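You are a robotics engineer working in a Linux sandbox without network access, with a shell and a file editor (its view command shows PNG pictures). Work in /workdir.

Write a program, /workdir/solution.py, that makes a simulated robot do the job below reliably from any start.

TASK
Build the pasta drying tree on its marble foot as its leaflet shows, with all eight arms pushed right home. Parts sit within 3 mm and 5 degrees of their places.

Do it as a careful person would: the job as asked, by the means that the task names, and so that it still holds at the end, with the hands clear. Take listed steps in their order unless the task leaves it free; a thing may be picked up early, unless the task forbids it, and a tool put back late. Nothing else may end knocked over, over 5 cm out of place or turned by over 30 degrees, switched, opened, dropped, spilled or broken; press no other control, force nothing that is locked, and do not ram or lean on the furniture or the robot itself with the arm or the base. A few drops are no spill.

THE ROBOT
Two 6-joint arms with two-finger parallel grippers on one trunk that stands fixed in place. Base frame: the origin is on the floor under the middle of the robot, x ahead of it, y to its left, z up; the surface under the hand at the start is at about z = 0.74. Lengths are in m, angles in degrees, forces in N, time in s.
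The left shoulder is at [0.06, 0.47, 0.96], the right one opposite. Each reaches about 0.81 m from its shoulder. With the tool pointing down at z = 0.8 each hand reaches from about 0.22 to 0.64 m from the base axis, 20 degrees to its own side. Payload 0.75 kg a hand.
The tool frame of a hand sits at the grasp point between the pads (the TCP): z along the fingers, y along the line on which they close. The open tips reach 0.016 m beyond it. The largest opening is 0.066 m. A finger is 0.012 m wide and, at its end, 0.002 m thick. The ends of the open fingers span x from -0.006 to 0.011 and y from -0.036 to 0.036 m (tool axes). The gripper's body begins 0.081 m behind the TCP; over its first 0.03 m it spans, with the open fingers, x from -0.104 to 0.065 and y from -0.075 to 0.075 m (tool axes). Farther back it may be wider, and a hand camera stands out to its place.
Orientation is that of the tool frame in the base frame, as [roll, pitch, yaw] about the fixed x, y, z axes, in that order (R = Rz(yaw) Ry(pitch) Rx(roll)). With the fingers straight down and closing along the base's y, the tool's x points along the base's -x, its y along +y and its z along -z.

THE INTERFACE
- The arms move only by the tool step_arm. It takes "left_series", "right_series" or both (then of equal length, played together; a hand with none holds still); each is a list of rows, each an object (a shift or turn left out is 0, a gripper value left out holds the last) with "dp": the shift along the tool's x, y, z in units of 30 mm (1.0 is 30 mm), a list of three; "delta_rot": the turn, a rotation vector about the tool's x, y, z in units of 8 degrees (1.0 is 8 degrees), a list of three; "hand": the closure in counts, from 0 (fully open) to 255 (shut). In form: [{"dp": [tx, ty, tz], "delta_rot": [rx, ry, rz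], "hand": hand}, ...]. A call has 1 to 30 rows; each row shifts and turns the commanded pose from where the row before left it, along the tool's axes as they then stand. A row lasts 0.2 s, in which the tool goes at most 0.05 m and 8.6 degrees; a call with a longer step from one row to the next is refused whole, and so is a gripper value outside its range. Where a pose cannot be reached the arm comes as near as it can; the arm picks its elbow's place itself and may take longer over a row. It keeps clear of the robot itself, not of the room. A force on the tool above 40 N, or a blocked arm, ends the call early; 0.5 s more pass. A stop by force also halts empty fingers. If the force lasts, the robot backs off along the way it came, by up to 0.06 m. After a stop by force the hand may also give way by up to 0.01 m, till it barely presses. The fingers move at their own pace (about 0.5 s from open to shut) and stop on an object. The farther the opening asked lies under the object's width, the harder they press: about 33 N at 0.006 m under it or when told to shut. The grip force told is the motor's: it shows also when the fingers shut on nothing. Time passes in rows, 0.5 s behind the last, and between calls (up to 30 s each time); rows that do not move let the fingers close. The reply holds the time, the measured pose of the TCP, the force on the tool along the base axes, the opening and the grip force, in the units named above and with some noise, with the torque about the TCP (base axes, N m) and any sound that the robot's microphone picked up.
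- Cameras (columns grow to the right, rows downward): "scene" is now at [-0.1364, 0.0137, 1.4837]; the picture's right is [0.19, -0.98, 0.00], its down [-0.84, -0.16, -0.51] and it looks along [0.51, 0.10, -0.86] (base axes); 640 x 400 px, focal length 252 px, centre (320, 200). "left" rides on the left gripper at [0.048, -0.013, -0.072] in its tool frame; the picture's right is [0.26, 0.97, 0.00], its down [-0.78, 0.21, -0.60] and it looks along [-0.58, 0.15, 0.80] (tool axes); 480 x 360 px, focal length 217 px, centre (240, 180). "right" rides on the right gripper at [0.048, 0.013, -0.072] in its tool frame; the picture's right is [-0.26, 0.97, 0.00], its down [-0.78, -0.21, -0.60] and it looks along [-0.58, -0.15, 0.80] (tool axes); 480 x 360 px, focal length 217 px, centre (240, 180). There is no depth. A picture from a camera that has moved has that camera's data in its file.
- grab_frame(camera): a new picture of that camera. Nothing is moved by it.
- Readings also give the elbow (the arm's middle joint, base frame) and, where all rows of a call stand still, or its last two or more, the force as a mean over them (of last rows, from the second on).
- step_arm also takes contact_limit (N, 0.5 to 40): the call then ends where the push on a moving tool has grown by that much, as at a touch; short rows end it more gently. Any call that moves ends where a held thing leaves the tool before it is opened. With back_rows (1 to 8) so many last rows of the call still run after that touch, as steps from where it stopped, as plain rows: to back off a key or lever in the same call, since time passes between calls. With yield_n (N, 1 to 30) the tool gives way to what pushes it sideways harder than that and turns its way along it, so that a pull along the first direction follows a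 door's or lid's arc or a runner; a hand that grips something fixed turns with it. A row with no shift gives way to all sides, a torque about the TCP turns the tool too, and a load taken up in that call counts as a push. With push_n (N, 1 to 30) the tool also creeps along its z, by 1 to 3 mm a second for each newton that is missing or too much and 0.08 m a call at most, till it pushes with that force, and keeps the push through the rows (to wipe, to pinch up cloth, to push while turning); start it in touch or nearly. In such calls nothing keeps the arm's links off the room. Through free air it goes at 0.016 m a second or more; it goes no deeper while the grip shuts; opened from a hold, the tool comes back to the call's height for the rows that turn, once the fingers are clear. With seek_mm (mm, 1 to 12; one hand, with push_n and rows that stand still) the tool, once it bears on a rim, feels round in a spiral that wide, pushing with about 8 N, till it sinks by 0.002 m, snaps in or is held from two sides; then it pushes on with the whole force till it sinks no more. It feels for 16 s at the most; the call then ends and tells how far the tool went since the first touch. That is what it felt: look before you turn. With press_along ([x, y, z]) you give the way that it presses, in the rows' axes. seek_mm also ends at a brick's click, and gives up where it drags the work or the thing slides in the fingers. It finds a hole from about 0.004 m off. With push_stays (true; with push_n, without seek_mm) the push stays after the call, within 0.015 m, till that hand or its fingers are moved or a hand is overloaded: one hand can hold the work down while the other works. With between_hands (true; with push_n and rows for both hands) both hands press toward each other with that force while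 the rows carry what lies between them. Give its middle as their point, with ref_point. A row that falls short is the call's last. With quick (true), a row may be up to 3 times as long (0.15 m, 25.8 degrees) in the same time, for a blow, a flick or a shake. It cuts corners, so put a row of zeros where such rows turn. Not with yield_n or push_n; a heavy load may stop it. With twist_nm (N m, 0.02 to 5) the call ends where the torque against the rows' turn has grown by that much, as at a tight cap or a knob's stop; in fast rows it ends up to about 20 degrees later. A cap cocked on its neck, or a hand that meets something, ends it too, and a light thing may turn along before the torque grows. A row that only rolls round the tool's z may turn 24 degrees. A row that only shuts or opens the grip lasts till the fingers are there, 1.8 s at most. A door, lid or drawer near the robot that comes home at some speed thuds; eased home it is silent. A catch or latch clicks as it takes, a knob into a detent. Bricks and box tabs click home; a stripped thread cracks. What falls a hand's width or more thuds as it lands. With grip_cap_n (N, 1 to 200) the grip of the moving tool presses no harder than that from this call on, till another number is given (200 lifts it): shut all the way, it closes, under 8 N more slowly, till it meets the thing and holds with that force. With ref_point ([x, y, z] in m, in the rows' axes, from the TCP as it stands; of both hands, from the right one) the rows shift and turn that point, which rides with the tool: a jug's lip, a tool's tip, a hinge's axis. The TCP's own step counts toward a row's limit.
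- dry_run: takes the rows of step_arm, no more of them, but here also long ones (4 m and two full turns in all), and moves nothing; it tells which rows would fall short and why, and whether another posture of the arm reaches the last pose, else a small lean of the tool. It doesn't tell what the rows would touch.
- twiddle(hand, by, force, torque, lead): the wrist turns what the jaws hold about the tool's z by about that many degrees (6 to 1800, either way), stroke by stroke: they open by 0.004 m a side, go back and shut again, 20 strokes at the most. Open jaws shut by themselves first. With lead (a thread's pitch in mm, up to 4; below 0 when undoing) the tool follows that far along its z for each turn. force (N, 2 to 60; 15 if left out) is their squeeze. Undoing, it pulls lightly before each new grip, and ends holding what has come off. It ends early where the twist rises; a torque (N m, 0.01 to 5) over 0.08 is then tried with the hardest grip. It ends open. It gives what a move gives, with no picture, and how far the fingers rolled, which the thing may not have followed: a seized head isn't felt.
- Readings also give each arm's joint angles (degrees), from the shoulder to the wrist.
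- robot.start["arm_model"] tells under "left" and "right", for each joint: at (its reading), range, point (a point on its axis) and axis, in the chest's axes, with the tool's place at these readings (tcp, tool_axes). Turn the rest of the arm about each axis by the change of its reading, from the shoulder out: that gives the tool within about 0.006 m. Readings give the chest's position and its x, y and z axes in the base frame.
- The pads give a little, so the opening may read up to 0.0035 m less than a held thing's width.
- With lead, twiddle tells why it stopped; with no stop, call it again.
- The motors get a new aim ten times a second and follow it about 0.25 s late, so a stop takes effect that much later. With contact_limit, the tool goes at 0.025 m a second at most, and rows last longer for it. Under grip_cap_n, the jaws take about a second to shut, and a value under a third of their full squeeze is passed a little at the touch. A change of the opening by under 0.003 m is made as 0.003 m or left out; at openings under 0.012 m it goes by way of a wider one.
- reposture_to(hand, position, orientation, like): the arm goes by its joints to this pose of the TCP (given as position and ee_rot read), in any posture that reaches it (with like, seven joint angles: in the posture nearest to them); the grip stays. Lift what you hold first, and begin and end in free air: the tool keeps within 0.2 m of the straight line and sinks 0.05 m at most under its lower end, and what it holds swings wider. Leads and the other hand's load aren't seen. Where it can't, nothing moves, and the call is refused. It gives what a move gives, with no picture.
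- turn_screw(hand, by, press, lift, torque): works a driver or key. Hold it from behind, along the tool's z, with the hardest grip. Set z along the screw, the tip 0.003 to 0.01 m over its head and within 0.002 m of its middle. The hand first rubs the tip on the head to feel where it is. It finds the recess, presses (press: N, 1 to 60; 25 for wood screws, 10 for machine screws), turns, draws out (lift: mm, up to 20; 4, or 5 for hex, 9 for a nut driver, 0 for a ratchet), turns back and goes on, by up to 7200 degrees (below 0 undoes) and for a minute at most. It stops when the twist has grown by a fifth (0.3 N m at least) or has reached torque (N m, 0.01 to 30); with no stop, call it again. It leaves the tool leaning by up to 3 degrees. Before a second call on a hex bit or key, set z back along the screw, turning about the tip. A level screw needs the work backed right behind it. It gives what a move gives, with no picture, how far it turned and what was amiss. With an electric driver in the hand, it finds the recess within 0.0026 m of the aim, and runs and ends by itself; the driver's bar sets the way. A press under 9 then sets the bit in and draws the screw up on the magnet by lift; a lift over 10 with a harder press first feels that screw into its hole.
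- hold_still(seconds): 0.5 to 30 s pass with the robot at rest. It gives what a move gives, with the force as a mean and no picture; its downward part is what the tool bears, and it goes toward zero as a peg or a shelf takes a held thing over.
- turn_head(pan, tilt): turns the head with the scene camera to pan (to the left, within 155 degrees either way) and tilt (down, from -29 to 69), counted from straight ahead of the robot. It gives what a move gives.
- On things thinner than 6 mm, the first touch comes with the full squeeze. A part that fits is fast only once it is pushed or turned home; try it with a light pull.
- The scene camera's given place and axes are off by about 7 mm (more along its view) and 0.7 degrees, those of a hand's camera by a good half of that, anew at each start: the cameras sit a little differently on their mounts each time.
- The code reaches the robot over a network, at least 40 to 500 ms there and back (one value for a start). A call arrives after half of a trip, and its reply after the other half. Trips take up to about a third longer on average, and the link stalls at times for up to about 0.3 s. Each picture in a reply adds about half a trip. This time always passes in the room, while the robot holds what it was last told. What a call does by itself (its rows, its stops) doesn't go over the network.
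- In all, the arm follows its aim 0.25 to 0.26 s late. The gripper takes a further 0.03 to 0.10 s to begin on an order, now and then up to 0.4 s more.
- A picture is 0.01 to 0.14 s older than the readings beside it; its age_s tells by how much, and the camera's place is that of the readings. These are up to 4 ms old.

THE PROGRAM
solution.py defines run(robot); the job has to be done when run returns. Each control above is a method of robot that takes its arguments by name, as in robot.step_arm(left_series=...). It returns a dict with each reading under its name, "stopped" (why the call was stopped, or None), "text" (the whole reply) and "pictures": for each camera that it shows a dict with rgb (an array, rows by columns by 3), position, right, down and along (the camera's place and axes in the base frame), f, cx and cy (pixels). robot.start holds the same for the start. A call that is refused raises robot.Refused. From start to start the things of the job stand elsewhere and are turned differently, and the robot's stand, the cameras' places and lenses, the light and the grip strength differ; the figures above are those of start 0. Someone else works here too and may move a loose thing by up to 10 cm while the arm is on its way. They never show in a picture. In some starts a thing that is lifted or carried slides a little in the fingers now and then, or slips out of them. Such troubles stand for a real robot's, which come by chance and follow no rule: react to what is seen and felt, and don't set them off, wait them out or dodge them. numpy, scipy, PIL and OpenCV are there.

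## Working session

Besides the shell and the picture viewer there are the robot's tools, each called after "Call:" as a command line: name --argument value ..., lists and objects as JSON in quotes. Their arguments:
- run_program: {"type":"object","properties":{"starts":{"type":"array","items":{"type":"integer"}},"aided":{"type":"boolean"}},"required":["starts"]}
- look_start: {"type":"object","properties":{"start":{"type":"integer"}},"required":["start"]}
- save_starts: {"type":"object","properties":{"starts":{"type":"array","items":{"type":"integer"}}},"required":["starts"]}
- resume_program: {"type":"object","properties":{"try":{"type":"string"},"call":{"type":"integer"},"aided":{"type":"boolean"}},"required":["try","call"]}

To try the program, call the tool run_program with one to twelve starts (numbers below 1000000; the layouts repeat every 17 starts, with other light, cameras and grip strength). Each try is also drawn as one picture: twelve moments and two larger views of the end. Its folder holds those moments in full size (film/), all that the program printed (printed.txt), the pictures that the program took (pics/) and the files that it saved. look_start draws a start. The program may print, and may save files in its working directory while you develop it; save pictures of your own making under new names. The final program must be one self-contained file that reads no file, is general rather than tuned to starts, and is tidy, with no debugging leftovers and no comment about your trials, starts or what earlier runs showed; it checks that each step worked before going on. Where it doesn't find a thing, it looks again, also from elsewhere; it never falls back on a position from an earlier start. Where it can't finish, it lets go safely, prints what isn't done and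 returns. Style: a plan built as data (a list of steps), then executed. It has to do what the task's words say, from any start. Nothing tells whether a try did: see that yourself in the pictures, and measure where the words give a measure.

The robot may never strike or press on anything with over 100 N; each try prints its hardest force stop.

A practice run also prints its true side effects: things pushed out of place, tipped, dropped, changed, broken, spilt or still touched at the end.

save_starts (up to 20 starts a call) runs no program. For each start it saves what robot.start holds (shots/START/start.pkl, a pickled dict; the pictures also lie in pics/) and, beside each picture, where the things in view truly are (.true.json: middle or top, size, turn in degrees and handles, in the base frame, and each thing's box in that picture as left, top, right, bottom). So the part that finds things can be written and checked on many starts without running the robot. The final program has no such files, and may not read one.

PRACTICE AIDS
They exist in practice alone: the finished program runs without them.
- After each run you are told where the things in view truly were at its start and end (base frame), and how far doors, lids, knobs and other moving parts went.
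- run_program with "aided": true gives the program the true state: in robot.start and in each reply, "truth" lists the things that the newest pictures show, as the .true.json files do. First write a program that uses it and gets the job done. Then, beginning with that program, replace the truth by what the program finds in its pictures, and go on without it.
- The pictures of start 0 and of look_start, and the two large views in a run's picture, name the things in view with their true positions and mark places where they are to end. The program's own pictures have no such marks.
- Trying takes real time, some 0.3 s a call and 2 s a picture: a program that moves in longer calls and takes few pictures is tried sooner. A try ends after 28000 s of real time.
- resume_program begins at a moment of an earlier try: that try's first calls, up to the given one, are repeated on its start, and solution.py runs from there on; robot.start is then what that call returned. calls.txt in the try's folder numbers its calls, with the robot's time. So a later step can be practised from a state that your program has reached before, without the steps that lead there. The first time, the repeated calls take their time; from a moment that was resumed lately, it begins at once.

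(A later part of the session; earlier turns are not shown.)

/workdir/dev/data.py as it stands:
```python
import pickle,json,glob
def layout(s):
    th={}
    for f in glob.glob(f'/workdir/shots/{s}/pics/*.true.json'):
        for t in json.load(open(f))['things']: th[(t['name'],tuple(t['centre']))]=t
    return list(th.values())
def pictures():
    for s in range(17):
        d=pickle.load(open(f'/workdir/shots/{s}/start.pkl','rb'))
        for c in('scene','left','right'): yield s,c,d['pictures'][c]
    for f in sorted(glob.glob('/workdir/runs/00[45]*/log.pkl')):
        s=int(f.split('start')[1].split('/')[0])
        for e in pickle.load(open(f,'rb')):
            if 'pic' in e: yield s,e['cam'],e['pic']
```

```bash
cd /workdir; cat src/75_build.py; cat dev/dbg.py
```

```text
# ---------------------------------------------------------------- building

SPAN = 0.16  # the radius that the fitted arms sweep


class Builder(Handler):
    """The steps of the job. The left hand stacks, turns and holds the tree; the right one fits the arms."""

    def __init__(self, robot):
        super().__init__(robot)
        self.workplace, self.squared = None, set()

    def survey(self):
        """Calibrates the cameras, finds the table and all parts, and chooses where to build."""
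        for arm in self.arms if self.table is None else ():
            for y in (0.3, 0.2, 0.38):
                arm.reset(pointing([0.3, y * arm.sign, 1.06], 0, 0))
                arm.grip(0.066)
                if self.calibrate(arm):
                    break
            arm.reset(arm.parked)
        view = self.overview()
        self.table = self.table or Table(view)
        for part in self.parts.values():
            while part.parent is None:
                self.seek(part, view)
        if self.track(view, self.foot):
            self.table = Table(view)
        arms = [part.world() for part in self.parts.values() if part.is_arm]
        axis = np.linalg.svd([T[:3, 2] for T in arms])[2][0]
        self.table.rack = frame(about_z(heading(axis)), [*np.mean(arms, axis=0)[:2, 3], TABLE])
        self.workplace = self.best_workplace()

    def small_parts(self):
        return [part for part in self.loose() if part is not self.foot and not part.is_arm]

    def best_workplace(self):
        """Where both hands reach the tree well and its arms can swing round; the foot's own place if that will do."""
        spots = np.vstack([self.foot.at, self.table.spots(0.01, 0.09)])
        rack = from_segment(spots, *carry(self.table.rack, [[0, -0.125, 0], [0, 0.125, 0]]))
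        faults = np.array([self.left.distance(spots) - 0.6, self.right.distance(spots) - 0.71, 0.21 - rack,
                           spots[:, 0] + SPAN + 0.02 - min(self.table.backs), 0.085 - self.table.inset(spots)])
        drag = np.linalg.norm(spots - self.foot.at, axis=1)
        crowd = sum(ramp(np.linalg.norm(spots - part.at, axis=1), 0.2, 0.12) for part in self.small_parts())
        return spots[(20 * faults.clip(0).sum(0) + drag + 0.1 * (drag > 0) + 0.08 * crowd).argmin()]

    def canopy(self):
        """Points all over the room that the tree and its lower arms will take."""
        rings = [(0.03, z) for z in np.arange(0, 0.3, 0.02)] + [(r, 0.18) for r in np.arange(SPAN, 0.03, -0.02)]
        return np.array([self.workplace + level(a) * r + UP * z for r, z in rings for a in range(0, 360, 8)])

    def in_the_way(self):
        """The small parts that the foot would run into, or that could not be taken from under the arms."""
        for part in self.small_parts():
            lane = from_segment(part.at, self.foot.at, self.workplace)
            if lane < min(0.095 + part.shape.radius, np.linalg.norm(part.at - self.foot.at) - 2 * MM):
                yield part
            elif part.name not in ("column", "dark hub") and np.linalg.norm(part.at - self.workplace) < 0.26:
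                choice = self.choose(self.left, part, [part.world()], [self.canopy()])
                if choice is None or choice.cost > 5:
                    yield part

    def berths(self, part):
        """Free spots on the table, away from the tree, the best first."""
        spots = self.table.spots(0.02, 0.09 if part.is_arm else 0.05)
        arm = self.right if part.is_arm else self.left
        others = np.vstack([carry(other.world(), other.skin[::3]) for other in self.known([part])])
        room = np.linalg.norm(spots[:, None, :2] - others[:, :2], axis=2).min(1) - HALF_ARM * part.is_arm
        room = np.minimum(room, from_segment(spots, self.foot.at, self.workplace) - 0.075)
        faults = np.array([0.08 - room, 0.23 - np.linalg.norm(spots - self.workplace, axis=1),
                           abs(arm.distance(spots) - 0.42) - 0.12, spots[:, 0] + 0.12 - min(self.table.backs)])
        cost = 10 * faults.clip(0).sum(0) + 0.3 * np.linalg.norm(spots - part.at, axis=1)
        chosen = []
        for k in np.argsort(cost):
            if room[k] > 0.045 and len(chosen) < 3 and all(np.linalg.norm(spots[k] - spot) > 0.05 for spot in chosen):
                chosen.append(spots[k])
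        return chosen

    def resting_poses(self, part):
        """Lists of poses to put a part down in: standing, else lying across the left hand's way."""
        spots = self.berths(part)
        if not part.is_arm:
            for spot in spots:
                yield [frame(about_z(yaw), spot) for yaw in range(0, 360, 30)]
        for spot in spots:
            turns = range(0, 180, 30) if part.is_arm else (-90, 90)
            yield [frame(about_z(self.left.bearing(spot) + turn) @ about_y(90) @ about_z(face),
                         spot + UP * part.width / 2)
                   for turn in turns for face in ((0,) if part.is_arm else range(0, 360, 90))]

    def move_aside(self, part):
        """Moves a loose part to a free spot, with whichever hand can."""
        for destinations in self.resting_poses(part):
            choices = [(self.choose(arm, part, destinations), arm) for arm in self.arms]
            choices = [(choice, arm) for choice, arm in choices if choice]
            if choices:
                choice, arm = min(choices, key=lambda entry: entry[0].cost + 5 * (entry[1].load is not None))
                self.empty(arm)
                self.pick(arm, part, choice)
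                self.set_down(arm, choice.destination)
                return True
        return False

    def empty(self, arm, but=None):
        """Frees a hand: of the tree where it is, of a loose part at a free spot."""
        part = arm.load
        if part is None or part is but:
            return
        if part.host or part is self.foot:
            return self.let_go(arm)
        space = Space(self, arm, part.opening)
        for destinations in self.resting_poses(part):
            cost, T = self.easiest(arm, space, destinations)
            if cost < np.inf:
                return self.set_down(arm, T)
        raise Trouble(f"there is no place to put the {part.name} down")

    def easiest(self, arm, space, destinations):
        """The cost of the best of these poses for the held part, and that pose."""
        tools = [T @ inverse(arm.load.T) for T in destinations]
        costs = [arm.strain(T) + self.squeeze(space, T) for T in tools]
        return min(costs), destinations[int(np.argmin(costs))]

    def fetch(self, arm, part, destinations):
        """Picks up a loose part so that it can be brought to one of the destinations."""
        choice = self.choose(arm, part, destinations)
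        if choice:
            return self.pick(arm, part, choice)
        neighbours = sorted(self.small_parts(), key=lambda other: np.linalg.norm(other.at - part.at))
        if not any(self.move_aside(other) for other in [part] * part.is_arm + neighbours[:3]):
            self.mislay(part)
        raise Trouble(f"the {part.name} could not be taken as it lay")

    def make_room(self):
        for part in self.parts.values():
            if part.parent is None and not part.is_arm:
                self.seek(part)
        for arm in self.arms:
            self.empty(arm, self.foot)
        for part in list(self.in_the_way()):
            if not self.move_aside(part):
                self.workplace = self.best_workplace()

    def bring_foot(self):
        """Slides the foot, which is too heavy to lift, to the workplace by its tenon."""
        foot = self.foot
        for arm in self.arms:
            self.empty(arm)
        if foot.parent is None:
            self.seek(foot)
        if np.linalg.norm(foot.at - self.workplace) > 0.012:
            self.workplace = self.best_workplace()
            self.make_room()
        if np.linalg.norm(foot.at - self.workplace) > 0.012:
            ends = [frame(about_z(turn) @ foot.world()[:3, :3], self.workplace) for turn in (0, -20, 20)]
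            choices = [(self.choose(arm, foot, ends), arm) for arm in self.arms]
            choice, arm = min(choices, key=lambda entry: entry[0].cost if entry[0] else np.inf)
            if choice is None:
                raise Trouble("neither hand can slide the foot")
            self.grasp(arm, foot, choice.grasp)
            for _ in range(3):
                if np.linalg.norm(foot.at - self.workplace) > 0.007:
                    lead = unit(self.workplace - foot.at) * 5 * MM
                    arm.glide(shift(lead) @ choice.destination, 0.006, foot.T)
            self.let_go(arm)
            self.park(self.right)
        for side in (20, -20):
            self.park(self.right)
            self.confirm(self.left, foot, self.peer(self.left, foot.at + UP * 0.03, side, 0.06))

    def fit(self, arm, part, host, seats):
        """Fits a part at one of these seats of host, lets go, and sees that it is home."""
        self.empty(arm, part)
        if part.host is None:
            if part.parent is None:
                self.seek(part)
            destinations = [host.world() @ seat for seat in seats]
            if arm.load is None:
                self.fetch(arm, part, destinations)
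            cost, T = self.easiest(arm, Space(self, arm, part.opening), destinations)
            if cost == np.inf:
                self.empty(arm)
                raise Trouble(f"the {part.name} lay awkwardly in the hand")
            self.enter(arm, host, next(seat for seat, there in zip(seats, destinations) if there is T))
        else:
            if arm.load is None:
                choice = self.choose(arm, part, [part.world()])
                if choice is None:
                    raise Trouble(f"the {part.name} is out of the hand's reach")
                self.grasp(arm, part, choice.grasp)
            self.press(arm)
        self.let_go(arm)
        if self.proud(arm, part) > 1.6 * MM:
            raise Trouble(f"the {part.name} is not quite home")
        part.home = True

    def stack(self, name, host_name):
        part, host = self.parts[name], self.parts[host_name]
        self.empty(self.right)
        self.park(self.right)
        self.fit(self.left, part, host, host.top_seats())

    def turn(self, hub, degrees):
        """Turns the whole tree by the held hub, keeping it upright over its foot."""
        foot, below = self.foot, hub.below()
        drift = (self.workplace - foot.at).clip(-3 * MM, 3 * MM) * (abs(degrees) > 30)
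        at = foot.at + drift + UP * sum(part.shape.height for part in below)
        try:
            self.left.glide(frame(about_z(heading(hub.world()[:3, 0]) + degrees), at), 0.012, hub.T)
        finally:
            if hub.parent is self.left.tool and abs(degrees) > 6:
                for part in below[1:]:
                    part.reseat()
                foot.T = foot.T @ frame(about_z(heading(hub.offset()[:3, 0])))
                foot.blur(spread([4, 4, 0], [0, 0, 5]))
                self.belief.learn(hub, hub.host, hub.seat, np.linalg.inv(hub.play()))

    def stroke(self, hub):
        """Takes the hub anew by two flats without holes, and turns it clockwise into the holding pose."""
        self.empty(self.left)
        side, yaw = self.left.bearing(self.foot.at) - 45, heading(hub.world()[:3, 0])
        degrees = (yaw + hub.kind.first_hole + 45 - side - 8) % 90 + 8

        def grasp(tilt):
            return pointing(UP * 0.028, side + degrees - yaw, tilt) @ inverse(PAD)

        tilt = min((30, 35, 40, 45), key=lambda tilt: abs(tilt - 40) / 10 + sum(
            self.left.strain(hub.world() @ frame(about_z(turn)) @ grasp(tilt)) for turn in (0, -degrees)))
        self.grasp(self.left, hub, grasp(tilt), looks=(0.055,))
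        self.turn(hub, -degrees - PLAY)
        self.turn(hub, PLAY)

    def fitted_arms(self, hub):
        return [part for part in self.parts.values() if part.is_arm and part.host is hub]

    def present(self, hub):
        """Turns and holds the tree with a hole that wants an arm toward the right hand; gives its seat and its arm."""
        for _ in range(5):
            if self.left.load is hub:
                facing = level(self.left.bearing(self.foot.at) - 90)
                seat = max(hub.hole_seats(), key=lambda seat: (hub.world() @ seat)[:3, 2] @ facing)
                there = [part for part in self.fitted_arms(hub) if np.allclose(part.seat, seat)]
                if not (there and there[0].home) and (hub.world() @ seat)[:3, 2] @ facing > 0.95:
                    return seat, there[0] if there else None
            if self.right.load and self.right.load.host:
                self.let_go(self.right)
            self.stroke(hub)
        raise Trouble(f"no hole of the {hub.name} comes round")

    def fit_arm(self, hub_name, _):
        hub = self.parts[hub_name]
        seat, part = self.present(hub)
        part = part or self.right.load
        if part is None:
            spare = [part for part in self.parts.values() if part.is_arm and part.host is None]
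            if not any(part.parent for part in spare):
                self.seek(spare[0])
            part = min((part for part in spare if part.parent), key=lambda part: self.right.distance(part.at))
        self.fit(self.right, part, hub, [seat])

    def square_up(self, hub_name):
        """Turning leaves every tenon at one end of its play; turning back and forth shares that out."""
        hub = self.parts[hub_name]
        self.park(self.right)
        if self.left.load is not hub:
            self.stroke(hub)
        joints = len(hub.below())
        self.turn(hub, PLAY * (2 * joints - 3))
        self.turn(hub, -PLAY * (joints - 2))
        self.let_go(self.left)
        self.confirm(self.left, hub)
        self.squared.add(hub_name)

    def withdraw(self):
        """Frees both hands and takes them clear, as far as that can be done."""
        for arm in self.arms:
            for action in (self.empty, self.park):
                try:
                    action(arm)
                except Trouble as trouble:
                    print(trouble)


# development hooks, appended to the program for experiments
import pickle, os, sys, time, traceback
np.set_printoptions(precision=1, suppress=True, linewidth=200)
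NAMES={'marble foot':'foot','tall column':'column','dark hub':'dark hub','short spacer':'spacer','teal hub':'teal hub','ball finial':'finial'}
def mmdeg(x): return np.r_[x[:3]/MM,x[3:]/DEG]
class D:
    calls=0; t=0; n=0; reply={}; truth=[]; view=None; cell=None; out=None; resume=None; stop_after=None; fits=[]
def log(*a):
    if D.out is None: D.out=open('log.txt','w')
    _print('[%d %.0fs]'%(D.calls,D.t),*a,file=D.out,flush=True)
_print=print
def print(*a):
    log('##',*a)
    if not str(a[0]).startswith('done'): _print('[%d]'%D.calls,*a)
class Proxy:
    def __init__(s,r): s.r=r; s.start=r.start; s.Refused=r.Refused
    def __getattr__(s,name):
        f=getattr(s.r,name)
        def call(**k):
            try: r=f(**k)
            except s.Refused as e: D.calls+=1; log('REFUSED',name,e); raise
            D.calls+=1; D.t=r.get('t',D.t); D.reply=r
            if name=='grab_frame' and 'truth' in r: D.truth=r['truth']
            x=[l[:200] for l in r['text'].split('\n') if not l.startswith(('left_','right_','left joints','right joints','chest','head','t:','truth')) and 'stops so far' not in l]
            if x and name!='grab_frame': log('   TEXT',name,x)
            return r
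        return call
def wrap_method(cls,name,after=None,before=None):
    f=getattr(cls,name)
    def g(s,*a,**k):
        m=before(s,*a,**k) if before else None
        r=f(s,*a,**k)
        if after: after(s,r,m,*a,**k)
        return r
    setattr(cls,name,g)
def flush_view():
    v=D.view
    if v is None: return
    im=cv2.resize(v.rgb[:,:,::-1],None,fx=2,fy=2,interpolation=cv2.INTER_CUBIC)
    for px,col in v.marks:
        for p in px: cv2.circle(im,tuple(int(x) for x in np.round((p+0.5)*2-0.5)),1,col,-1)
    cv2.imwrite('fit%03d.jpg'%v.n,im if v.camera is D.cell.head else im[::-1,::-1]); D.view=None
def new_view(s,v,m,*a):
    flush_view(); D.n+=1; v.n=D.n; v.marks=[]; D.view=v; dump((s,v.rgb,v.f,v.centre,v.free,v.camera),'pic%03d.pkl'%D.n); log(' pic',v.n,a[0].side if a else 'scene')
wrap_method(Cell,'picture',new_view); wrap_method(Cell,'overview',new_view)
wrap_method(Sight,'best_fit',lambda s,r,m,*a,**k:D.fits.append(r))
def pre_track(s,view,part,*a): D.fits=[]; return s.belief.relative(part,view.camera)[0] if part.parent else None
def post_track(s,r,m,view,part,*a):
    a=a and np.shape(a[0])==(4,4)
    if not D.fits or D.fits[0].count<5 and not r: return
    if a and not r and D.fits[0].share<0.6: return
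    T=s.belief.relative(part,view.camera)[0] if part.parent else D.fits[-1].T
    if not r and a: T=D.fits[-1].T
    view.marks.append((view.edges(part.shape,T,s.blockers(view,part))[1],(0,0,255) if r else (255,0,255)))
    R=view.camera.world()[:3,:3]
    log('    ','ident' if a else 'track',part.name,'OK' if r else 'NO',' '.join('%.2f/%d'%(f.share,f.count) for f in D.fits),mmdeg(np.kron(np.eye(2),R)@gap(T,m)) if m is not None and r else carry(view.camera.world(),T[:3,3])/MM)
wrap_method(Sight,'track',post_track,pre_track); wrap_method(Sight,'identify',post_track,pre_track)
wrap_method(Sight,'untwist',lambda s,r,m,v,p:log('     untwist',p.name,'%.1f'%r,'yaw %.1f'%heading(p.world()[:3,0])) if p.kind.twists else None)
wrap_method(Cell,'calibrate',lambda s,r,m,a:log('  calibrate',a.side,r,a.camera.T[:3,3]/MM))
def F(arm): return np.array(D.reply.get(arm.side+'_ft_force',[0,0,0]))
wrap_method(Arm,'settle',lambda s,r,m,T,tip=np.eye(4),within=0:log('   settle',s.side,D.calls-m,mmdeg(gap(s.pose@tip,T))),lambda s,*a,**k:D.calls)
def post_push(s,r,m,poses,tip):
    q=s.joints_for(poses[-1]@inverse(tip)); p=s.load
    log('   push' if len(poses)<3 else '   rock',s.side,mmdeg(gap(s.pose@tip,poses[-1])),'F',F(s),'other',(s.cell.other(s).pose[:3,3]-m)/MM,'dq10',np.round(10*(s.linkage.read-q)).astype(int),s.way.astype(int),'off',p.offset()[:3,3]/MM if p.host else '')
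wrap_method(Arm,'push',post_push,lambda s,*a:s.cell.other(s).pose[:3,3])
wrap_method(Handler,'grasp',lambda s,r,m,arm,part,g,**k:log('  GRASPED',arm.side,part.name,'w %.1f'%(arm.width/MM),'tilt %.0f'%(180-slope_of(arm.pose)),mmdeg(gap(part.T,inverse(g))),'q',arm.linkage.read.round(0)))
wrap_method(Handler,'press',lambda s,r,m,arm,*a:log('  PRESSED',arm.load.name,mmdeg(gap(arm.load.offset(),np.eye(4)))))
def truths():
    T={NAMES.get(t['name'],t['name']):t for t in D.truth}; out=[]
    for n in NAMES.values():
        if n in T and (n=='foot' or T[n]['centre'][2]>0.82): out.append('%s %s y%.0f t%.0f'%(n,[round(x*1000) for x in T[n]['centre']],T[n]['yaw'],T[n]['tilt']))
    for t in D.truth:
        if t['name']=='drying arm' and t['centre'][2]>0.88:
            h=T.get('dark hub' if t['centre'][2]<0.96 else 'teal hub')
            if h: out.append('d%.0f'%(103-1000*np.hypot(*(np.array(h['centre'])-t['centre'])[:2])))
    return ' | '.join(out)
wrap_method(Handler,'proud',lambda s,r,m,arm,part:log('  PROUD',part.name,'%.1f'%(r/MM),mmdeg(gap(part.offset(),np.eye(4))),truths()))
wrap_method(Builder,'turn',lambda s,r,m,hub,d:log('  TURNED %.0f'%d,'%.1f'%wrap(heading(hub.world()[:3,0])-m),'F',F(s.left),s.foot.at/MM),lambda s,hub,d:heading(hub.world()[:3,0]))
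wrap_method(Cell,'confirm',lambda s,r,m,arm,part,*a:log('     truth',truths()) if part.host and D.truth else None)
wrap_method(Builder,'best_workplace',lambda s,r,m:log('  workplace',r/MM,'foot',s.foot.at/MM,'table',np.array([s.table.front,*s.table.backs])/MM))
wrap_method(Handler,'set_down',None,lambda s,arm,T:log('  SET DOWN',arm.load.name,T[:3,3]/MM))
import types
_m=sys.modules['sol']=types.ModuleType('sol')
for _n,_c in list(globals().items()):
    if isinstance(_c,type) and _c.__module__==__name__: _c.__module__='sol'; setattr(_m,_n,_c)
import gzip
class Pk(pickle.Pickler):
    def persistent_id(s,o):
        if isinstance(o,Proxy): return 'robot'
        for n,k in KINDS.items():
            if o is k: return 'kind:'+n
            if o is k.shape: return 'shape:'+n
def dump(o,f):
    with gzip.open(f,'wb',1) as h: Pk(h).dump(o)
def load(f,robot=None):
    class U(pickle.Unpickler):
        def persistent_load(s,i): return robot if i=='robot' else KINDS[i[5:]] if i[0]=='k' else KINDS[i[6:]].shape
    return U(gzip.open(f) if open(f,'rb').read(2)==b'\x1f\x8b' else open(f,'rb')).load()
def snapshot(b,finished): dump((b,[s.words for s in finished]),'state%04d.pkl'%D.calls)
def run(robot):
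    robot=Proxy(robot); t0=time.process_time()
    builder, finished, failures = Builder(robot), set(), Counter()
    if D.resume:
        builder,f=load(D.resume,robot); finished={s for k,s in enumerate(PLAN) if s.words in f or k in f}; builder.robot=robot; D.calls=int(D.resume[-8:-4])
        for a in builder.arms: a.robot=robot
        for p in builder.parts.values(): p.kind=KINDS['arm' if p.is_arm else p.name]; p.shape=p.kind.shape; p.__dict__.setdefault('misses',0)
    D.cell=builder
    try:
        while True:
            open_steps = [step for step in PLAN if step not in finished or not holds(builder, step)]
            if not open_steps or failures[open_steps[0]] >= TRIES or sum(failures.values())>=MAXFAIL: break
            step = open_steps[0]; snapshot(builder,finished)
            try:
                step.action(builder, *step.arguments); finished.add(step); print("done:", step.words)
                if D.stop_after==PLAN.index(step): break
            except Trouble as trouble:
                failures[step] += 1; print(f"trouble ({step.words}): {trouble}")
        builder.withdraw()
        for step in open_steps[:1]: print("not done:", step.words)
    except Exception: print(traceback.format_exc()[-900:])
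    flush_view(); print('calls',D.calls,'pics',D.n,'cpu %.0f'%(time.process_time()-t0))
MAXFAIL=10
```

Call:
resume_program --try "018_start2" --call 319 --aided true

```text
start 2: the program ran to its end; ended at 835 s after 101 calls; force stops 0; side effects: pt hub dark is still touched; pt arm is still touched; picture: runs/019_start2/film.png
truly, at the start (base frame, m): marble foot middle [0.437, 0.084, 0.76], turned -116.0 degrees; tall column middle [0.584, 0.178, 0.812], turned -52.0 degrees; dark hub middle [0.422, 0.321, 0.765], turned 42.0 degrees; short spacer middle [0.498, 0.39, 0.767], turned -93.0 degrees; teal hub middle [0.546, 0.29, 0.765], turned 43.0 degrees; ball finial middle [0.4, 0.226, 0.766], turned 70.0 degrees; drying arm middle [0.352, -0.114, 0.761], turned 0.0 degrees; drying arm middle [0.386, -0.123, 0.761], turned 0.0 degrees; drying arm middle [0.419, -0.133, 0.761], turned 0.0 degrees; drying arm middle [0.453, -0.142, 0.761], turned 0.0 degrees; drying arm middle [0.487, -0.152, 0.761], turned 0.0 degrees; drying arm middle [0.521, -0.161, 0.761], turned 0.0 degrees; drying arm middle [0.554, -0.171, 0.761], turned 0.0 degrees; drying arm middle [0.588, -0.18, 0.761], turned 0.0 degrees; arm rest middle [0.47, -0.147, 0.75], turned -106.0 degrees
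truly, at the end (base frame, m): marble foot middle [0.436, 0.086, 0.76], turned -83.0 degrees; tall column middle [0.436, 0.086, 0.839], turned 96.0 degrees; dark hub middle [0.436, 0.086, 0.924], turned -85.0 degrees; short spacer middle [0.498, 0.39, 0.767], turned -93.0 degrees; teal hub middle [0.572, 0.433, 0.765], turned 51.0 degrees; ball finial middle [0.397, 0.439, 0.766], turned -89.0 degrees; drying arm middle [0.498, 0.033, 0.922], turned 130.0 degrees; drying arm middle [0.489, 0.147, 0.922], turned -120.0 degrees; drying arm middle [0.286, 0.045, 0.745], turned 166.0 degrees; drying arm middle [0.371, 0.006, 0.918], turned 58.0 degrees; drying arm middle [0.486, -0.152, 0.761], turned -129.0 degrees; drying arm middle [0.52, -0.161, 0.761], turned -129.0 degrees; drying arm middle [0.554, -0.171, 0.761], turned -129.0 degrees; drying arm middle [0.587, -0.18, 0.761], turned -129.0 degrees; arm rest middle [0.469, -0.147, 0.75], turned -106.0 degrees; leaflet middle [0.768, -0.129, 0.873], turned -91.0 degrees
[420] Traceback (most recent call last):
  File "solution.py", line 1933, in run
    step.action(builder, *step.arguments); finished.add(step); print("done:", step.words)
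    ~~~~~~~~~~~^^^^^^^^^^^^^^^^^^^^^^^^^^
  File "solution.py", line 1740, in fit_arm
    self.fit(self.right, part, hub, [seat])
    ~~~~~~~~^^^^^^^^^^^^^^^^^^^^^^^^^^^^^^^
  File "solution.py", line 1665, in fit
    self.enter(arm, host, next(seat for seat, there in zip(seats, destinations) if there is T))
    ~~~~~~~~~~^^^^^^^^^^^^^^^^^^^^^^^^^^^^^^^^^^^^^^^^^^^^^^^^^^^^^^^^^^^^^^^^^^^^^^^^^^^^^^^^^
  File "solution.py", line 1446, in enter
    self.press(arm, aside)
    ~~~~~~~~~~^^^^^^^^^^^^
  File "solution.py", line 1957, in mapping
    raise RuntimeError('end')
RuntimeError: end

[420] calls 420 pics 9 cpu 4
```

```bash
cd /workdir; grep -v "push right" runs/019_start2/log.txt | cut -c1-220; grep "push right" runs/019_start2/log.txt | cut -c1-200
```

```text
[321 674s]  pic 1 right
[321 674s]      track arm 5 OK 1.00/98 1.00/98 [ 0.  -0.1 -0.1 -0.2  0.2 -0.1]
[321 674s]      track dark hub OK 0.85/47 [ 0.1  0.2  0.6  0.2 -0.1 -0. ]
[321 674s]      track foot OK 0.83/47 [-0.  -0.4 -0.1 -0.  -0.  -0. ]
[322 676s]    settle right 1 [-1.   0.1  1.3 -0.  -0.1  0.3]
[323 676s]  pic 2 left
[323 676s]      track dark hub OK 0.82/203 0.80/212 [ 0.1 -0.3  0.5 -0.1 -0.  -0.4]
[323 676s]      track arm 5 NO 0.52/23 0.52/23 [364.4   3.6 941.6]
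[324 679s]    settle right 1 [ 0.1 -0.4 -2.  -0.3  0.2  0. ]
[325 679s]  pic 3 right
[325 679s]      track arm 5 OK 0.97/98 0.98/98 [ 0.   0.1  0.1  0.1 -0.1  0. ]
[325 679s]      track dark hub OK 0.83/70 [-0.   0.1 -0.   0.1 -0.  -0.1]
[325 679s]      track foot OK 0.87/47 [ 0.3 -0.   0.   0.  -0.1 -0.1]
[326 681s]    settle right 1 [-0.3  0.3  0.5 -0.1 -0.1  0.2]
[328 683s]  pic 4 right
[328 683s]      track arm 5 OK 0.99/98 0.99/98 [ 0.  0.  0.  0. -0.  0.]
[328 683s]      track dark hub OK 0.90/62 [-0.   0.  -0.1  0.  -0.  -0.1]
[328 683s]      track foot OK 0.83/48 [ 0.  -0.  -0.  -0.  -0.   0.1]
[330 687s] PECK (0, 0) before [-0.9 -0.1  1.1] after [-0.9 -0.1 -4.4] IN
[334 693s] PECK (1, 0) before [-0.4 -0.5  0.6] after [-0.  -1.5 -0.7] 
[338 700s] PECK (-1, 0) before [-0.9 -0.4  1. ] after [ 0.4 -0.5 -1. ] 
[342 706s] PECK (0, 1) before [-0.3  0.9  0.3] after [ 0.4  0.5 -1.2] 
[345 710s]  pic 5 right
[345 710s]      track arm 5 OK 0.93/92 0.99/91 [-0.  -0.4  0.1  1.1 -0.7 -0.3]
[345 710s]      track dark hub OK 0.83/64 [-0.4  0.4  0.1  0.  -0.   0.1]
[345 710s]      track foot OK 0.82/50 [-0.2 -0.1 -0.1 -0.   0.   0.1]
[347 714s] PECK (0, -1) before [ 0.  -0.9  0.7] after [ 1.1 -0.9 -0.7] 
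[351 720s] PECK (2, 0) before [1.3 1.1 0.8] after [ 2.2  1.1 -1. ] 
[355 727s] PECK (-2, 0) before [-2.2 -0.2  0.5] after [-1.2  0.  -0.5] 
[359 733s] PECK (0, 2) before [-0.   1.2  0.9] after [ 0.9  0.8 -0.8] 
[362 736s]  pic 6 right
[362 736s]      track arm 5 OK 0.60/94 0.92/93 [ 0.4  0.8  2.6  6.2 -4.9  0.2]
[362 736s]      track dark hub OK 0.88/60 [ 0.   0.1 -0.1  0.  -0.  -0.1]
[362 736s]      track foot OK 0.84/50 [ 0.4  0.1  0.1  0.  -0.1  0.1]
[364 742s] PECK (0, -2) before [ 1.2 -3.7  0.9] after [ 1.1 -3.4 -1.5] 
[368 748s] PECK (1.2, 1.2) before [ 1.3  1.1 -0.1] after [ 1.1  0.7 -6.7] IN
[372 755s] PECK (-1.2, 1.2) before [-2.4  1.2  0.1] after [-1.3  0.6 -1.1] 
[376 761s] PECK (1.2, -1.2) before [ 0.9 -1.7  0.7] after [ 2.3 -2.1 -1.8] 
[379 765s]  pic 7 right
[379 765s]      track arm 5 OK 0.90/92 0.98/93 [ 0.3 -0.1 -0.2  0.8 -0.4 -0.4]
[379 765s]      track dark hub OK 0.86/83 [-0.5  0.4 -0.2  0.   0.   0. ]
[379 765s]      track foot OK 0.82/40 [ 0.1 -0.2 -0.1 -0.  -0.  -0.1]
[381 769s] PECK (-1.2, -1.2) before [-0.5 -1.8  0.5] after [ 0.8 -1.5 -1.8] 
[385 775s] PECK (-3, 0) before [-3.6  0.   0.6] after [-1.6 -0.1 -1.7] 
[389 782s] PECK (3, 0) before [ 3.6 -1.2  1.2] after [ 4.8 -1.5 -2. ] 
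[393 789s] PECK (0, 3) before [0.9 3.2 0.8] after [ 2.7  2.7 -1.8] 
[396 792s]  pic 8 right
[396 792s]      track arm 5 OK 0.88/93 0.97/93 [ 0.2 -0.1  0.1  0.9 -0.3 -0.3]
[396 792s]      track dark hub OK 0.84/98 [ 0.1 -0.1  0.   0.1 -0.  -0.1]
[396 792s]      track foot OK 0.77/39 0.77/39 [ 0.2 -0.  -0.  -0.  -0.  -0.1]
[398 796s] PECK (0, -3) before [ 1.2 -2.7 -0.3] after [ 4.5 -3.1 -2.4] IN
[402 803s] PECK (-2.2, 2.2) before [-0.5  1.2  0.4] after [ 0.9  0.7 -6.2] IN
[406 810s] PECK (-2.2, -2.2) before [-2.6 -3.2  0.5] after [-0.8 -4.4 -5.7] IN
[410 817s] PECK (0, 0) before [ 1.2 -1.6 -0. ] after [ 2.6 -2.3 -6.2] IN
[413 820s]  pic 9 right
[413 820s]      track arm 5 OK 0.37/92 0.92/93 [-0.8  0.1  5.5  9.9 -7.9  0.9]
[413 820s]      track dark hub OK 0.93/61 [-0.  -0.1 -0.3 -0.   0.  -0.1]
[413 820s]      track foot OK 0.71/38 0.72/40 [-0.2 -0.1 -0.1 -0.   0.  -0. ]
[415 827s] PECK (-4, 0) before [-3.6 -0.7 -0.2] after [-1.9 -1.2 -1.5] 
[419 833s] PECK (-1, 0) before [ 0.8 -0.1 -0. ] after [ 3.4 -0.5 -1.8] 
[420 835s] ## Traceback (most recent call last):
  File "solution.py", line 1933, in run
    step.action(builder, *step.arguments); finished.add(step); print("done:", step.words)
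    ~~~~~~~~~~~^^^^^^^^^^^^^^^^^^^^^^^^^^
  File "solution.py", line 1740, in fit_arm
    self.fit(self.right, part, hub, [seat])
    ~~~~~~~~^^^^^^^^^^^^^^^^^^^^^^^^^^^^^^^
  File "solution.py", line 1665, in fit
    self.enter(arm, host, next(seat for seat, there in zip(seats, destinations) if there is T))
    ~~~~~~~~~~^^^^^^^^^^^^^^^^^^^^^^^^^^^^^^^^^^^^^^^^^^^^^^^^^^^^^^^^^^^^^^^^^^^^^^^^^^^^^^^^^
  File "solution.py", line 1446, in enter
    self.press(arm, aside)
    ~~~~~~~~~~^^^^^^^^^^^^
  File "solution.py", line 1957, in mapping
    raise RuntimeError('end')
RuntimeError: end

[420 835s] ## calls 420 pics 9 cpu 4
[330 687s]    push right [ 0.1  0.3  0.1  0.1 -0.   0. ] F [-11.  -16.7  -2.8] other [-0.1  0.   0.1] dq10 [ 0  0  0  1 -2 -1] [-1  1 -1  1  1 -1] off [-0.7  0.1 17.6]
[334 693s]    push right [-0.8 -0.4 -0.4 -0.   0.3 -0. ] F [-13.9 -18.8  -3. ] other [2.3 2.1 0.2] dq10 [ 0  0  0  3  2 -1] [-1  1 -1  1  1 -1] off [-0.1 -1.8 21.3]
[338 700s]    push right [-0.3 -0.7 -1.2 -0.2  0.3 -0.2] F [-13.2 -19.3  -2.3] other [1.7 1.8 0.2] dq10 [ 0  1 -1  1  3  1] [-1  1 -1  1  1 -1] off [ 0.  -0.8 21. ]
[342 706s]    push right [-0.3 -0.6 -1.2 -0.2  0.3 -0.1] F [-12.8 -19.2  -2.9] other [ 2.2  2.2 -0.4] dq10 [ 0  1 -1  2  3  0] [-1  1 -1  1  1 -1] off [-0.1  0.1 20.8]
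[347 714s]    push right [-0.3 -0.9 -1.5 -0.2  0.3 -0.2] F [-13.6 -19.3  -2.6] other [ 2.   2.2 -0.3] dq10 [0 1 0 1 2 1] [-1  1 -1  1  1 -1] off [ 0.7 -1.4 21.3]
[351 720s]    push right [-0.2 -0.7 -1.1 -0.1  0.2  0. ] F [-13.6 -19.7  -2.9] other [ 1.8  2.  -0.1] dq10 [-1  0  1  2  1 -2] [-1  1 -1  1  1 -1] off [ 2.   0.7 21. ]
[355 727s]    push right [-0.2 -0.9 -1.1 -0.1  0.2 -0.1] F [-14.1 -20.3  -2.5] other [2.1 2.6 0. ] dq10 [-1  0  1  1  1  0] [-1  1 -1  1  1 -1] off [-1.4 -0.4 21.5]
[359 733s]    push right [-0.5 -0.6 -1.1 -0.1  0.2 -0.1] F [-13.  -19.3  -2.5] other [ 1.9  1.9 -0.2] dq10 [0 0 1 1 1 0] [-1  1 -1  1  1 -1] off [ 0.5  0.6 21.2]
[364 742s]    push right [ 0.4 -0.5 -0.1 -0.1 -0.1 -0. ] F [-15.  -21.3  -2. ] other [ 1.8  1.9 -0.1] dq10 [ 0  0  1 -1  0  0] [-1  1 -1  1  1 -1] off [ 0.8 -3.4 20.5]
[368 748s]    push right [ 0.4  1.2  0.2  0.2 -0.1  0.1] F [-12.4 -18.1  -2.8] other [-0.1 -0.1  0. ] dq10 [ 0  1 -1  0 -2 -1] [-1  1 -1  1  1 -1] off [ 1.4  0.8 15.3]
[372 755s]    push right [-0.8 -0.6 -1.1 -0.2  0.3  0. ] F [-15.2 -21.9  -2.6] other [1.9 2.3 0. ] dq10 [ 0  0  0  2  2 -1] [-1  1 -1  1  1 -1] off [-1.4  0.3 20.9]
[376 761s]    push right [-0.5 -0.6 -1.5 -0.1  0.1 -0.1] F [-14.6 -20.7  -3.9] other [1.4 1.4 0. ] dq10 [0 0 1 0 0 1] [-1  1 -1  1  1 -1] off [ 2.3 -2.4 20.2]
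[381 769s]    push right [-0.2 -0.9 -1.6 -0.2  0.1 -0.1] F [-15.5 -22.   -3.1] other [ 1.3  1.6 -0.2] dq10 [0 0 2 0 0 1] [-1  1 -1  0  1 -1] off [ 0.6 -1.6 20.2]
[385 775s]    push right [-0.4 -0.5 -1.9 -0.2  0.1 -0. ] F [-15.  -21.4  -3.4] other [1.4 1.7 0.2] dq10 [0 1 1 0 0 0] [-1  1 -1  1  1 -1] off [-1.5 -0.5 20.3]
[389 782s]    push right [-0.2 -0.5 -1.5 -0.2  0.1 -0. ] F [-14.4 -20.   -4. ] other [ 1.2  0.9 -0.3] dq10 [0 1 0 0 1 0] [-1  1 -1  0  1 -1] off [ 4.4 -1.5 19.9]
[393 789s]    push right [-0.6 -0.3 -1.8 -0.1  0.2  0.1] F [-15.4 -21.   -3.6] other [1.3 1.4 0.1] dq10 [ 0  1  1  2  0 -2] [-1  1 -1  0  1 -1] off [ 2.5  2.5 20.2]
[398 796s]    push right [ 0.1 -0.3 -3.4 -0.2  0.3 -0.1] F [-15.4 -22.   -3.7] other [2.1 1.9 0. ] dq10 [-1  4 -2  2  2  0] [-1  1 -1  1  1 -1] off [ 4.1 -3.5 19.6]
[402 803s]    push right [ 0.5  1.4 -1.3 -0.  -0.  -0. ] F [-13.1 -18.9  -4.6] other [0. 0. 0.] dq10 [ 0  4 -4  0  0  0] [-1  1 -1  0  1 -1] off [ 1.   0.9 15.8]
[406 810s]    push right [-0.2  1.6 -1.8 -0.  -0.   0.1] F [-12.9 -18.5  -3.5] other [0. 0. 0.] dq10 [ 1  3 -2  0 -1  0] [-1  1 -1  0  1 -1] off [-0.6 -4.1 16.3]
[410 817s]    push right [ 0.1  1.1 -1.3  0.1  0.   0. ] F [-13.  -18.8  -3.8] other [ 0.  -0.1  0.1] dq10 [ 0  2  0  1 -3  0] [-1  1 -1  0  1 -1] off [ 2.7 -2.2 15.8]
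[415 827s]    push right [-0.  -0.2 -1.7 -0.2  0.3 -0.1] F [-19.6 -29.2  -5.8] other [2.6 2.6 0.1] dq10 [ 0  4 -6  2  5  1] [-1  1 -1  0  1 -1] off [-2.1 -1.8 20.5]
[419 833s]    push right [ 0.2  0.  -2.5 -0.1  0.3 -0.1] F [-21.1 -29.2  -4.8] other [2.5 2.5 0.2] dq10 [-1  4 -3  2  2  0] [-1  1 -1  0  1 -1] off [ 2.8 -1.2 20.2]
```

```bash
cd /workdir; cat tools/ed.py; cat dev/load.py; cat dev/fake.py | head -80; grep -n "PROUD\|PRESSED\|TURNED\|##" runs/018_start2/log.txt | cut -c1-260
```

```text
def sub(p,a,b,n=1):
    p='/workdir/'+p; s=open(p).read()
    assert s.count(a)>=1,(p,a)
    assert n==0 or s.count(a)==n,(p,a,s.count(a))
    open(p,'w').write(s.replace(a,b))
def between(p,a,b,new):
    p='/workdir/'+p; s=open(p).read()
    assert s.count(a)==1,(p,a,s.count(a)); i=s.index(a); j=s.index(b,i) if b else len(s)
    open(p,'w').write(s[:i]+new+s[j:])
import sys,glob,pickle,types,json
exec(''.join(open(f).read() for f in sorted(glob.glob('/workdir/src/*.py'))))
np.set_printoptions(precision=1,suppress=True,linewidth=200)
_m=sys.modules['sol']=types.ModuleType('sol')
for _n,_c in list(globals().items()):
    if isinstance(_c,type) and _c.__module__ not in('builtins','collections','itertools','scipy.spatial._qhull'): setattr(_m,_n,_c)
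def mmdeg(x): return np.r_[x[:3]/MM,x[3:]/DEG]
def pic(f):
    d=json.load(open(f[:-4]+'.json')); d['rgb']=cv2.imread(f)[:,:,::-1].copy(); return d
import gzip
def load(f,robot=None):
    class U(pickle.Unpickler):
        def persistent_load(s,i): return robot if i=='robot' else KINDS[i[5:]] if i[0]=='k' else KINDS[i[6:]].shape
    return U(gzip.open(f)).load()
def view_of(run,n):
    b,rgb,f,c,free,cam=load(glob.glob(f'/workdir/runs/{run:03d}_*' if isinstance(run,int) else f'/workdir/runs/{run}')[0]+f'/pic{n:03d}.pkl')
    v=View(dict(rgb=rgb,f=f,cx=c[0]+.5,cy=c[1]+.5),cam); v.free=free
    return b,v
# offline dry run: ideal kinematics, no vision
import sys,time; sys.path.insert(0,'/workdir/dev')
import glob
exec(''.join(open(f).read() for f in sorted(glob.glob('/workdir/src/*.py'))))
from data import layout,pictures
import pickle
np.set_printoptions(precision=1,suppress=True,linewidth=200)
NAMES={'marble foot':'foot','tall column':'column','dark hub':'dark hub','short spacer':'spacer','teal hub':'teal hub','ball finial':'finial'}
class Fake:
    class Refused(Exception): pass
    def __init__(s):
        s.T={'left':pointing([.27,.1,1.06],0,0),'right':pointing([.31,-.16,1.04],0,0)}; s.w={'left':.066,'right':.066}; s.calls=s.rows=s.pics=0; s.start=s.reply(); s.target=None
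    def reply(s):
        r={'stopped':None,'text':''}; s.calls+=1
        for k,T in s.T.items():
            R=T[:3,:3]; r[k+'_position']=T[:3,3]; r[k+'_ee_rot']=[heading([R[2,2],R[2,1]]),-np.arcsin(R[2,0])/DEG,heading(R[:,0])]; r[k+'_grip_width']=s.w[k]; r[k+'_joint angles']=[]
        return r
    def step_arm(s,**kw):
        (k,rows),=kw.items(); k=k.split('_')[0]; s.rows+=len(rows)
        for r in rows:
            if 'dp' in r: s.T[k]=s.T[k]@frame(spin(np.array(r['delta_rot'])*8*DEG),np.array(r['dp'])*.03)
            if 'hand' in r: s.w[k]=s.target.width if r['hand']==255 else .066*(1-r['hand']/255)
        return s.reply()
    def reposture_to(s,hand,position,orientation,like):
        s.T[hand]=frame(about_z(orientation[2])@about_y(orientation[1])@about_x(orientation[0]),position); return s.reply()
Arm.lag=lambda s,q,w: 0*q
def pic(s,arm): s.robot.pics+=1; return 1
Cell.picture=pic; Sight.track=lambda *a:True; Sight.untwist=lambda s,v,p:0
def press(s,arm,*a): p=arm.load; arm.push([p.world()@p.end,p.host.world()@p.seat@p.end],p.tip)
Handler.press=press; Handler.check_load=lambda *a:None; Sight.vanished=lambda *a:False
og=Handler.grasp
def grasp(s,arm,part,g,**k):
    s.robot.target=part; T=part.world()@g
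    if not part.host: LOG.append('%s:%s t%.0f s%.1f'%(arm.side[0],part.name,180-slope_of(T),arm.strain(T)))
    elif arm.strain(T)>2: LOG.append('hold s%.1f'%arm.strain(T))
    og(s,arm,part,g,**k)
Handler.grasp=grasp
oe=Handler.enter
def enter(s,arm,host,seat):
    oe(s,arm,host,seat); x=arm.strain(arm.pose)
    if x>1: LOG.append('(in s%.1f)'%x)
Handler.enter=enter
FRONT={}
def survey(s):
    d=pickle.load(open(f'/workdir/shots/{S}/start.pkl','rb')); p=d['pictures']['scene']
    s.head.place(s.room,frame(spin(spin_of(np.c_[p['right'],p['down'],p['along']])),p['position']),spread(1,1)); s.table=Table(View(p,s.head))
    s.table.backs=[max(s.table.backs)-0.005]*2
    for a in s.arms: a.reset(a.parked)
    L=layout(S); n=0; ds=[t for t in L if t['name']=='drying arm']
    rack=[t for t in L if t['name']=='arm rest']; rack=rack[0] if rack else dict(centre=[.57,-.17,0],yaw=-90)
    s.table.rack=frame(about_z(rack['yaw']),rack['centre'][:2]+[TABLE])
    for t in L:
        if t['name'] in NAMES: s.parts[NAMES[t['name']]].put(s.room,frame(about_z(t['yaw']),t['centre'][:2]+[TABLE]),spread(1,1),ON_TABLE)
    for k in range(8): s.parts[f'arm {k+1}'].put(s.room,s.table.rack@shift(0,(k-3.5)*.035,.021)@LYING,spread(1,1),TUMBLED)
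    s.workplace=s.best_workplace(); LOG.append('foot %s W %s'%(s.foot.at[:2]/MM,s.workplace[:2]/MM))
PLAN[0]=Step('find',survey,())
_print=print
def print(*a):
    if not str(a[0]).startswith('done'): LOG.append('\n   !! '+' '.join(map(str,a))+'\n')
for S in map(int,sys.argv[1:]):
    LOG=[]; t=time.time(); r=Fake(); run(r); _print(S,'%.0fs calls %d rows %d pics %d'%(time.time()-t,r.calls,r.rows,r.pics),' | '.join(l for l in LOG if not (l.startswith('r:arm') and l[-8:-1]=='t35 s0.')))
7:[175 370s]   TURNED -67 -65.8 F [-7.3  3.3 -2.7] [431.   88.5 740. ]
8:[176 371s]   TURNED 2 2.3 F [-5.2  3.3 -2.9] [431.   88.5 740. ]
35:[200 420s]   PRESSED arm 7 [-0.  -0.7  0.   0.3 -0.4  0. ]
39:[204 425s]   PROUD arm 7 1.2 [-2.8 -0.6  0.3  0.6  2.9 -0.1] foot [436, 84, 760] y-176 t0 | column [436, 84, 839] y3 t0 | dark hub [436, 84, 924] y-178 t1 | d22
40:[204 425s] ## done: push arm 1 of 4 home in the dark hub
47:[215 459s]   TURNED -92 -90.6 F [ 0.  -0.6 -1.6] [431.2  88.1 740. ]
48:[216 460s]   TURNED 2 2.1 F [ 4.9 -3.8 -0.6] [431.2  88.1 740. ]
75:[239 505s]   PRESSED arm 8 [ 0.3 -1.4 -0.4  0.6 -0.1  0. ]
79:[243 510s]   PROUD arm 8 0.8 [-2.6 -1.2 -0.1  0.8  2.7 -0.1] foot [435, 86, 760] y98 t0 | column [436, 86, 839] y-83 t0 | dark hub [436, 86, 924] y96 t0 | d21 | d22
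80:[243 510s] ## done: push arm 2 of 4 home in the dark hub
87:[255 544s]   TURNED -96 -95.3 F [2.  0.7 0.8] [430.9  88.6 740. ]
88:[256 545s]   TURNED 2 2.5 F [-5.5  4.1 -4.3] [430.9  88.6 740. ]
115:[279 589s]   PRESSED arm 4 [ 0.5 -0.9 -0.1  0.4 -0.6 -0.2]
119:[283 594s]   PROUD arm 4 0.7 [-2.1 -0.8 -0.1  0.6  2.7 -0.1] foot [435, 86, 760] y7 t0 | column [435, 86, 839] y-174 t0 | dark hub [435, 86, 923] y6 t1 | d21 | d22 | d22
120:[283 594s] ## done: push arm 3 of 4 home in the dark hub
127:[295 628s]   TURNED -96 -94.7 F [ 1.7  0.9 -1.2] [431.5  89.6 740. ]
128:[296 630s]   TURNED 2 2.7 F [ 4.6 -2.1 -1.3] [431.5  89.6 740. ]
152:[319 671s] ## trouble (push arm 4 of 4 home in the dark hub): the arm 5 does not go into its fit
171:[332 692s]   PRESSED arm 5 [ 0.3 -0.1 -0.6  0.2 -0.5  0. ]
175:[336 698s]   PROUD arm 5 0.6 [-2.3 -0.1  0.1 -0.1  2.5 -0.1] foot [436, 86, 760] y-82 t0 | column [436, 86, 839] y97 t0 | dark hub [436, 86, 923] y-84 t0 | d22 | d22 | d21 | d22
176:[336 698s] ## done: push arm 4 of 4 home in the dark hub
177:[338 705s]   TURNED 2 2.6 F [ 9.2 -4.2 -0.1] [431.5  88.8 740. ]
178:[339 706s]   TURNED -0 0.3 F [ 4.3 -1.8 -2. ] [431.5  88.8 740. ]
183:[343 711s] ## done: square up the tree under the dark hub
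194:[345 716s] ## trouble (put the spacer on the dark hub): the spacer was not seen where it should be
218:[373 775s] ## trouble (put the spacer on the dark hub): the spacer does not go into its fit
231:[384 794s]   PRESSED spacer [-0.1 -1.1  1.  -0.7  0.5  0.8]
235:[388 799s]   PROUD spacer 1.3 [-0.2  0.1  1.3 -1.1  0.1  1.2] foot [436, 86, 760] y-82 t0 | column [436, 87, 838] y99 t0 | dark hub [436, 86, 921] y-80 t0 | spacer [436, 86, 959] y-80 t0 | d23 | d22 | d21 | d23
236:[388 799s] ## done: put the spacer on the dark hub
258:[409 844s]   PRESSED teal hub [ 0.5 -0.5  0.5 -0.3 -0.3  0.2]
262:[413 848s]   PROUD teal hub -0.1 [ 1.  -0.6 -0.1 -0.4 -1.1 -0. ] foot [436, 86, 760] y-82 t0 | column [436, 87, 838] y98 t0 | dark hub [436, 86, 921] y-81 t0 | spacer [436, 87, 959] y-79 t0 | teal hub [436, 87, 997] y101 t0 | d23 | d22 | d21 | d22
263:[413 848s] ## done: put the teal hub on the spacer
270:[420 864s]   TURNED -59 -57.4 F [0.6 0.3 0.4] [432.7  89.3 740.1]
271:[421 865s]   TURNED 2 2.9 F [ 4.5 -3.2  0.2] [432.7  89.3 740.1]
297:[441 906s]   PRESSED arm 6 [ 0.8 -1.1 -0.2  0.4 -0.2 -0. ]
301:[445 911s]   PROUD arm 6 2.1 [-4.1 -1.4  1.6  0.7  2.3 -0.1] foot [438, 87, 760] y-123 t0 | column [438, 87, 839] y55 t0 | dark hub [438, 88, 922] y-128 t0 | spacer [438, 88, 961] y-131 t0 | teal hub [438, 88, 999] y48 t0 | d21 | d21 | d22 | d22 | d22
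302:[445 911s] ## trouble (push arm 1 of 4 home in the teal hub): the arm 6 is not quite home
316:[454 927s]   PRESSED arm 6 [-3.3 -1.1  1.4  0.5 -0.2 -0.1]
320:[458 932s]   PROUD arm 6 2.0 [-4.8 -1.5  2.   0.7  1.9 -0.1] foot [438, 87, 760] y-123 t0 | column [438, 87, 839] y55 t0 | dark hub [438, 88, 922] y-128 t0 | spacer [438, 88, 961] y-131 t0 | teal hub [438, 88, 999] y48 t0 | d21 | d21 | d22 | d22 | d22
321:[458 932s] ## trouble (push arm 1 of 4 home in the teal hub): the arm 6 is not quite home
322:[463 947s] ## not done: push arm 1 of 4 home in the teal hub
323:[463 947s] ## calls 463 pics 56 cpu 21
```

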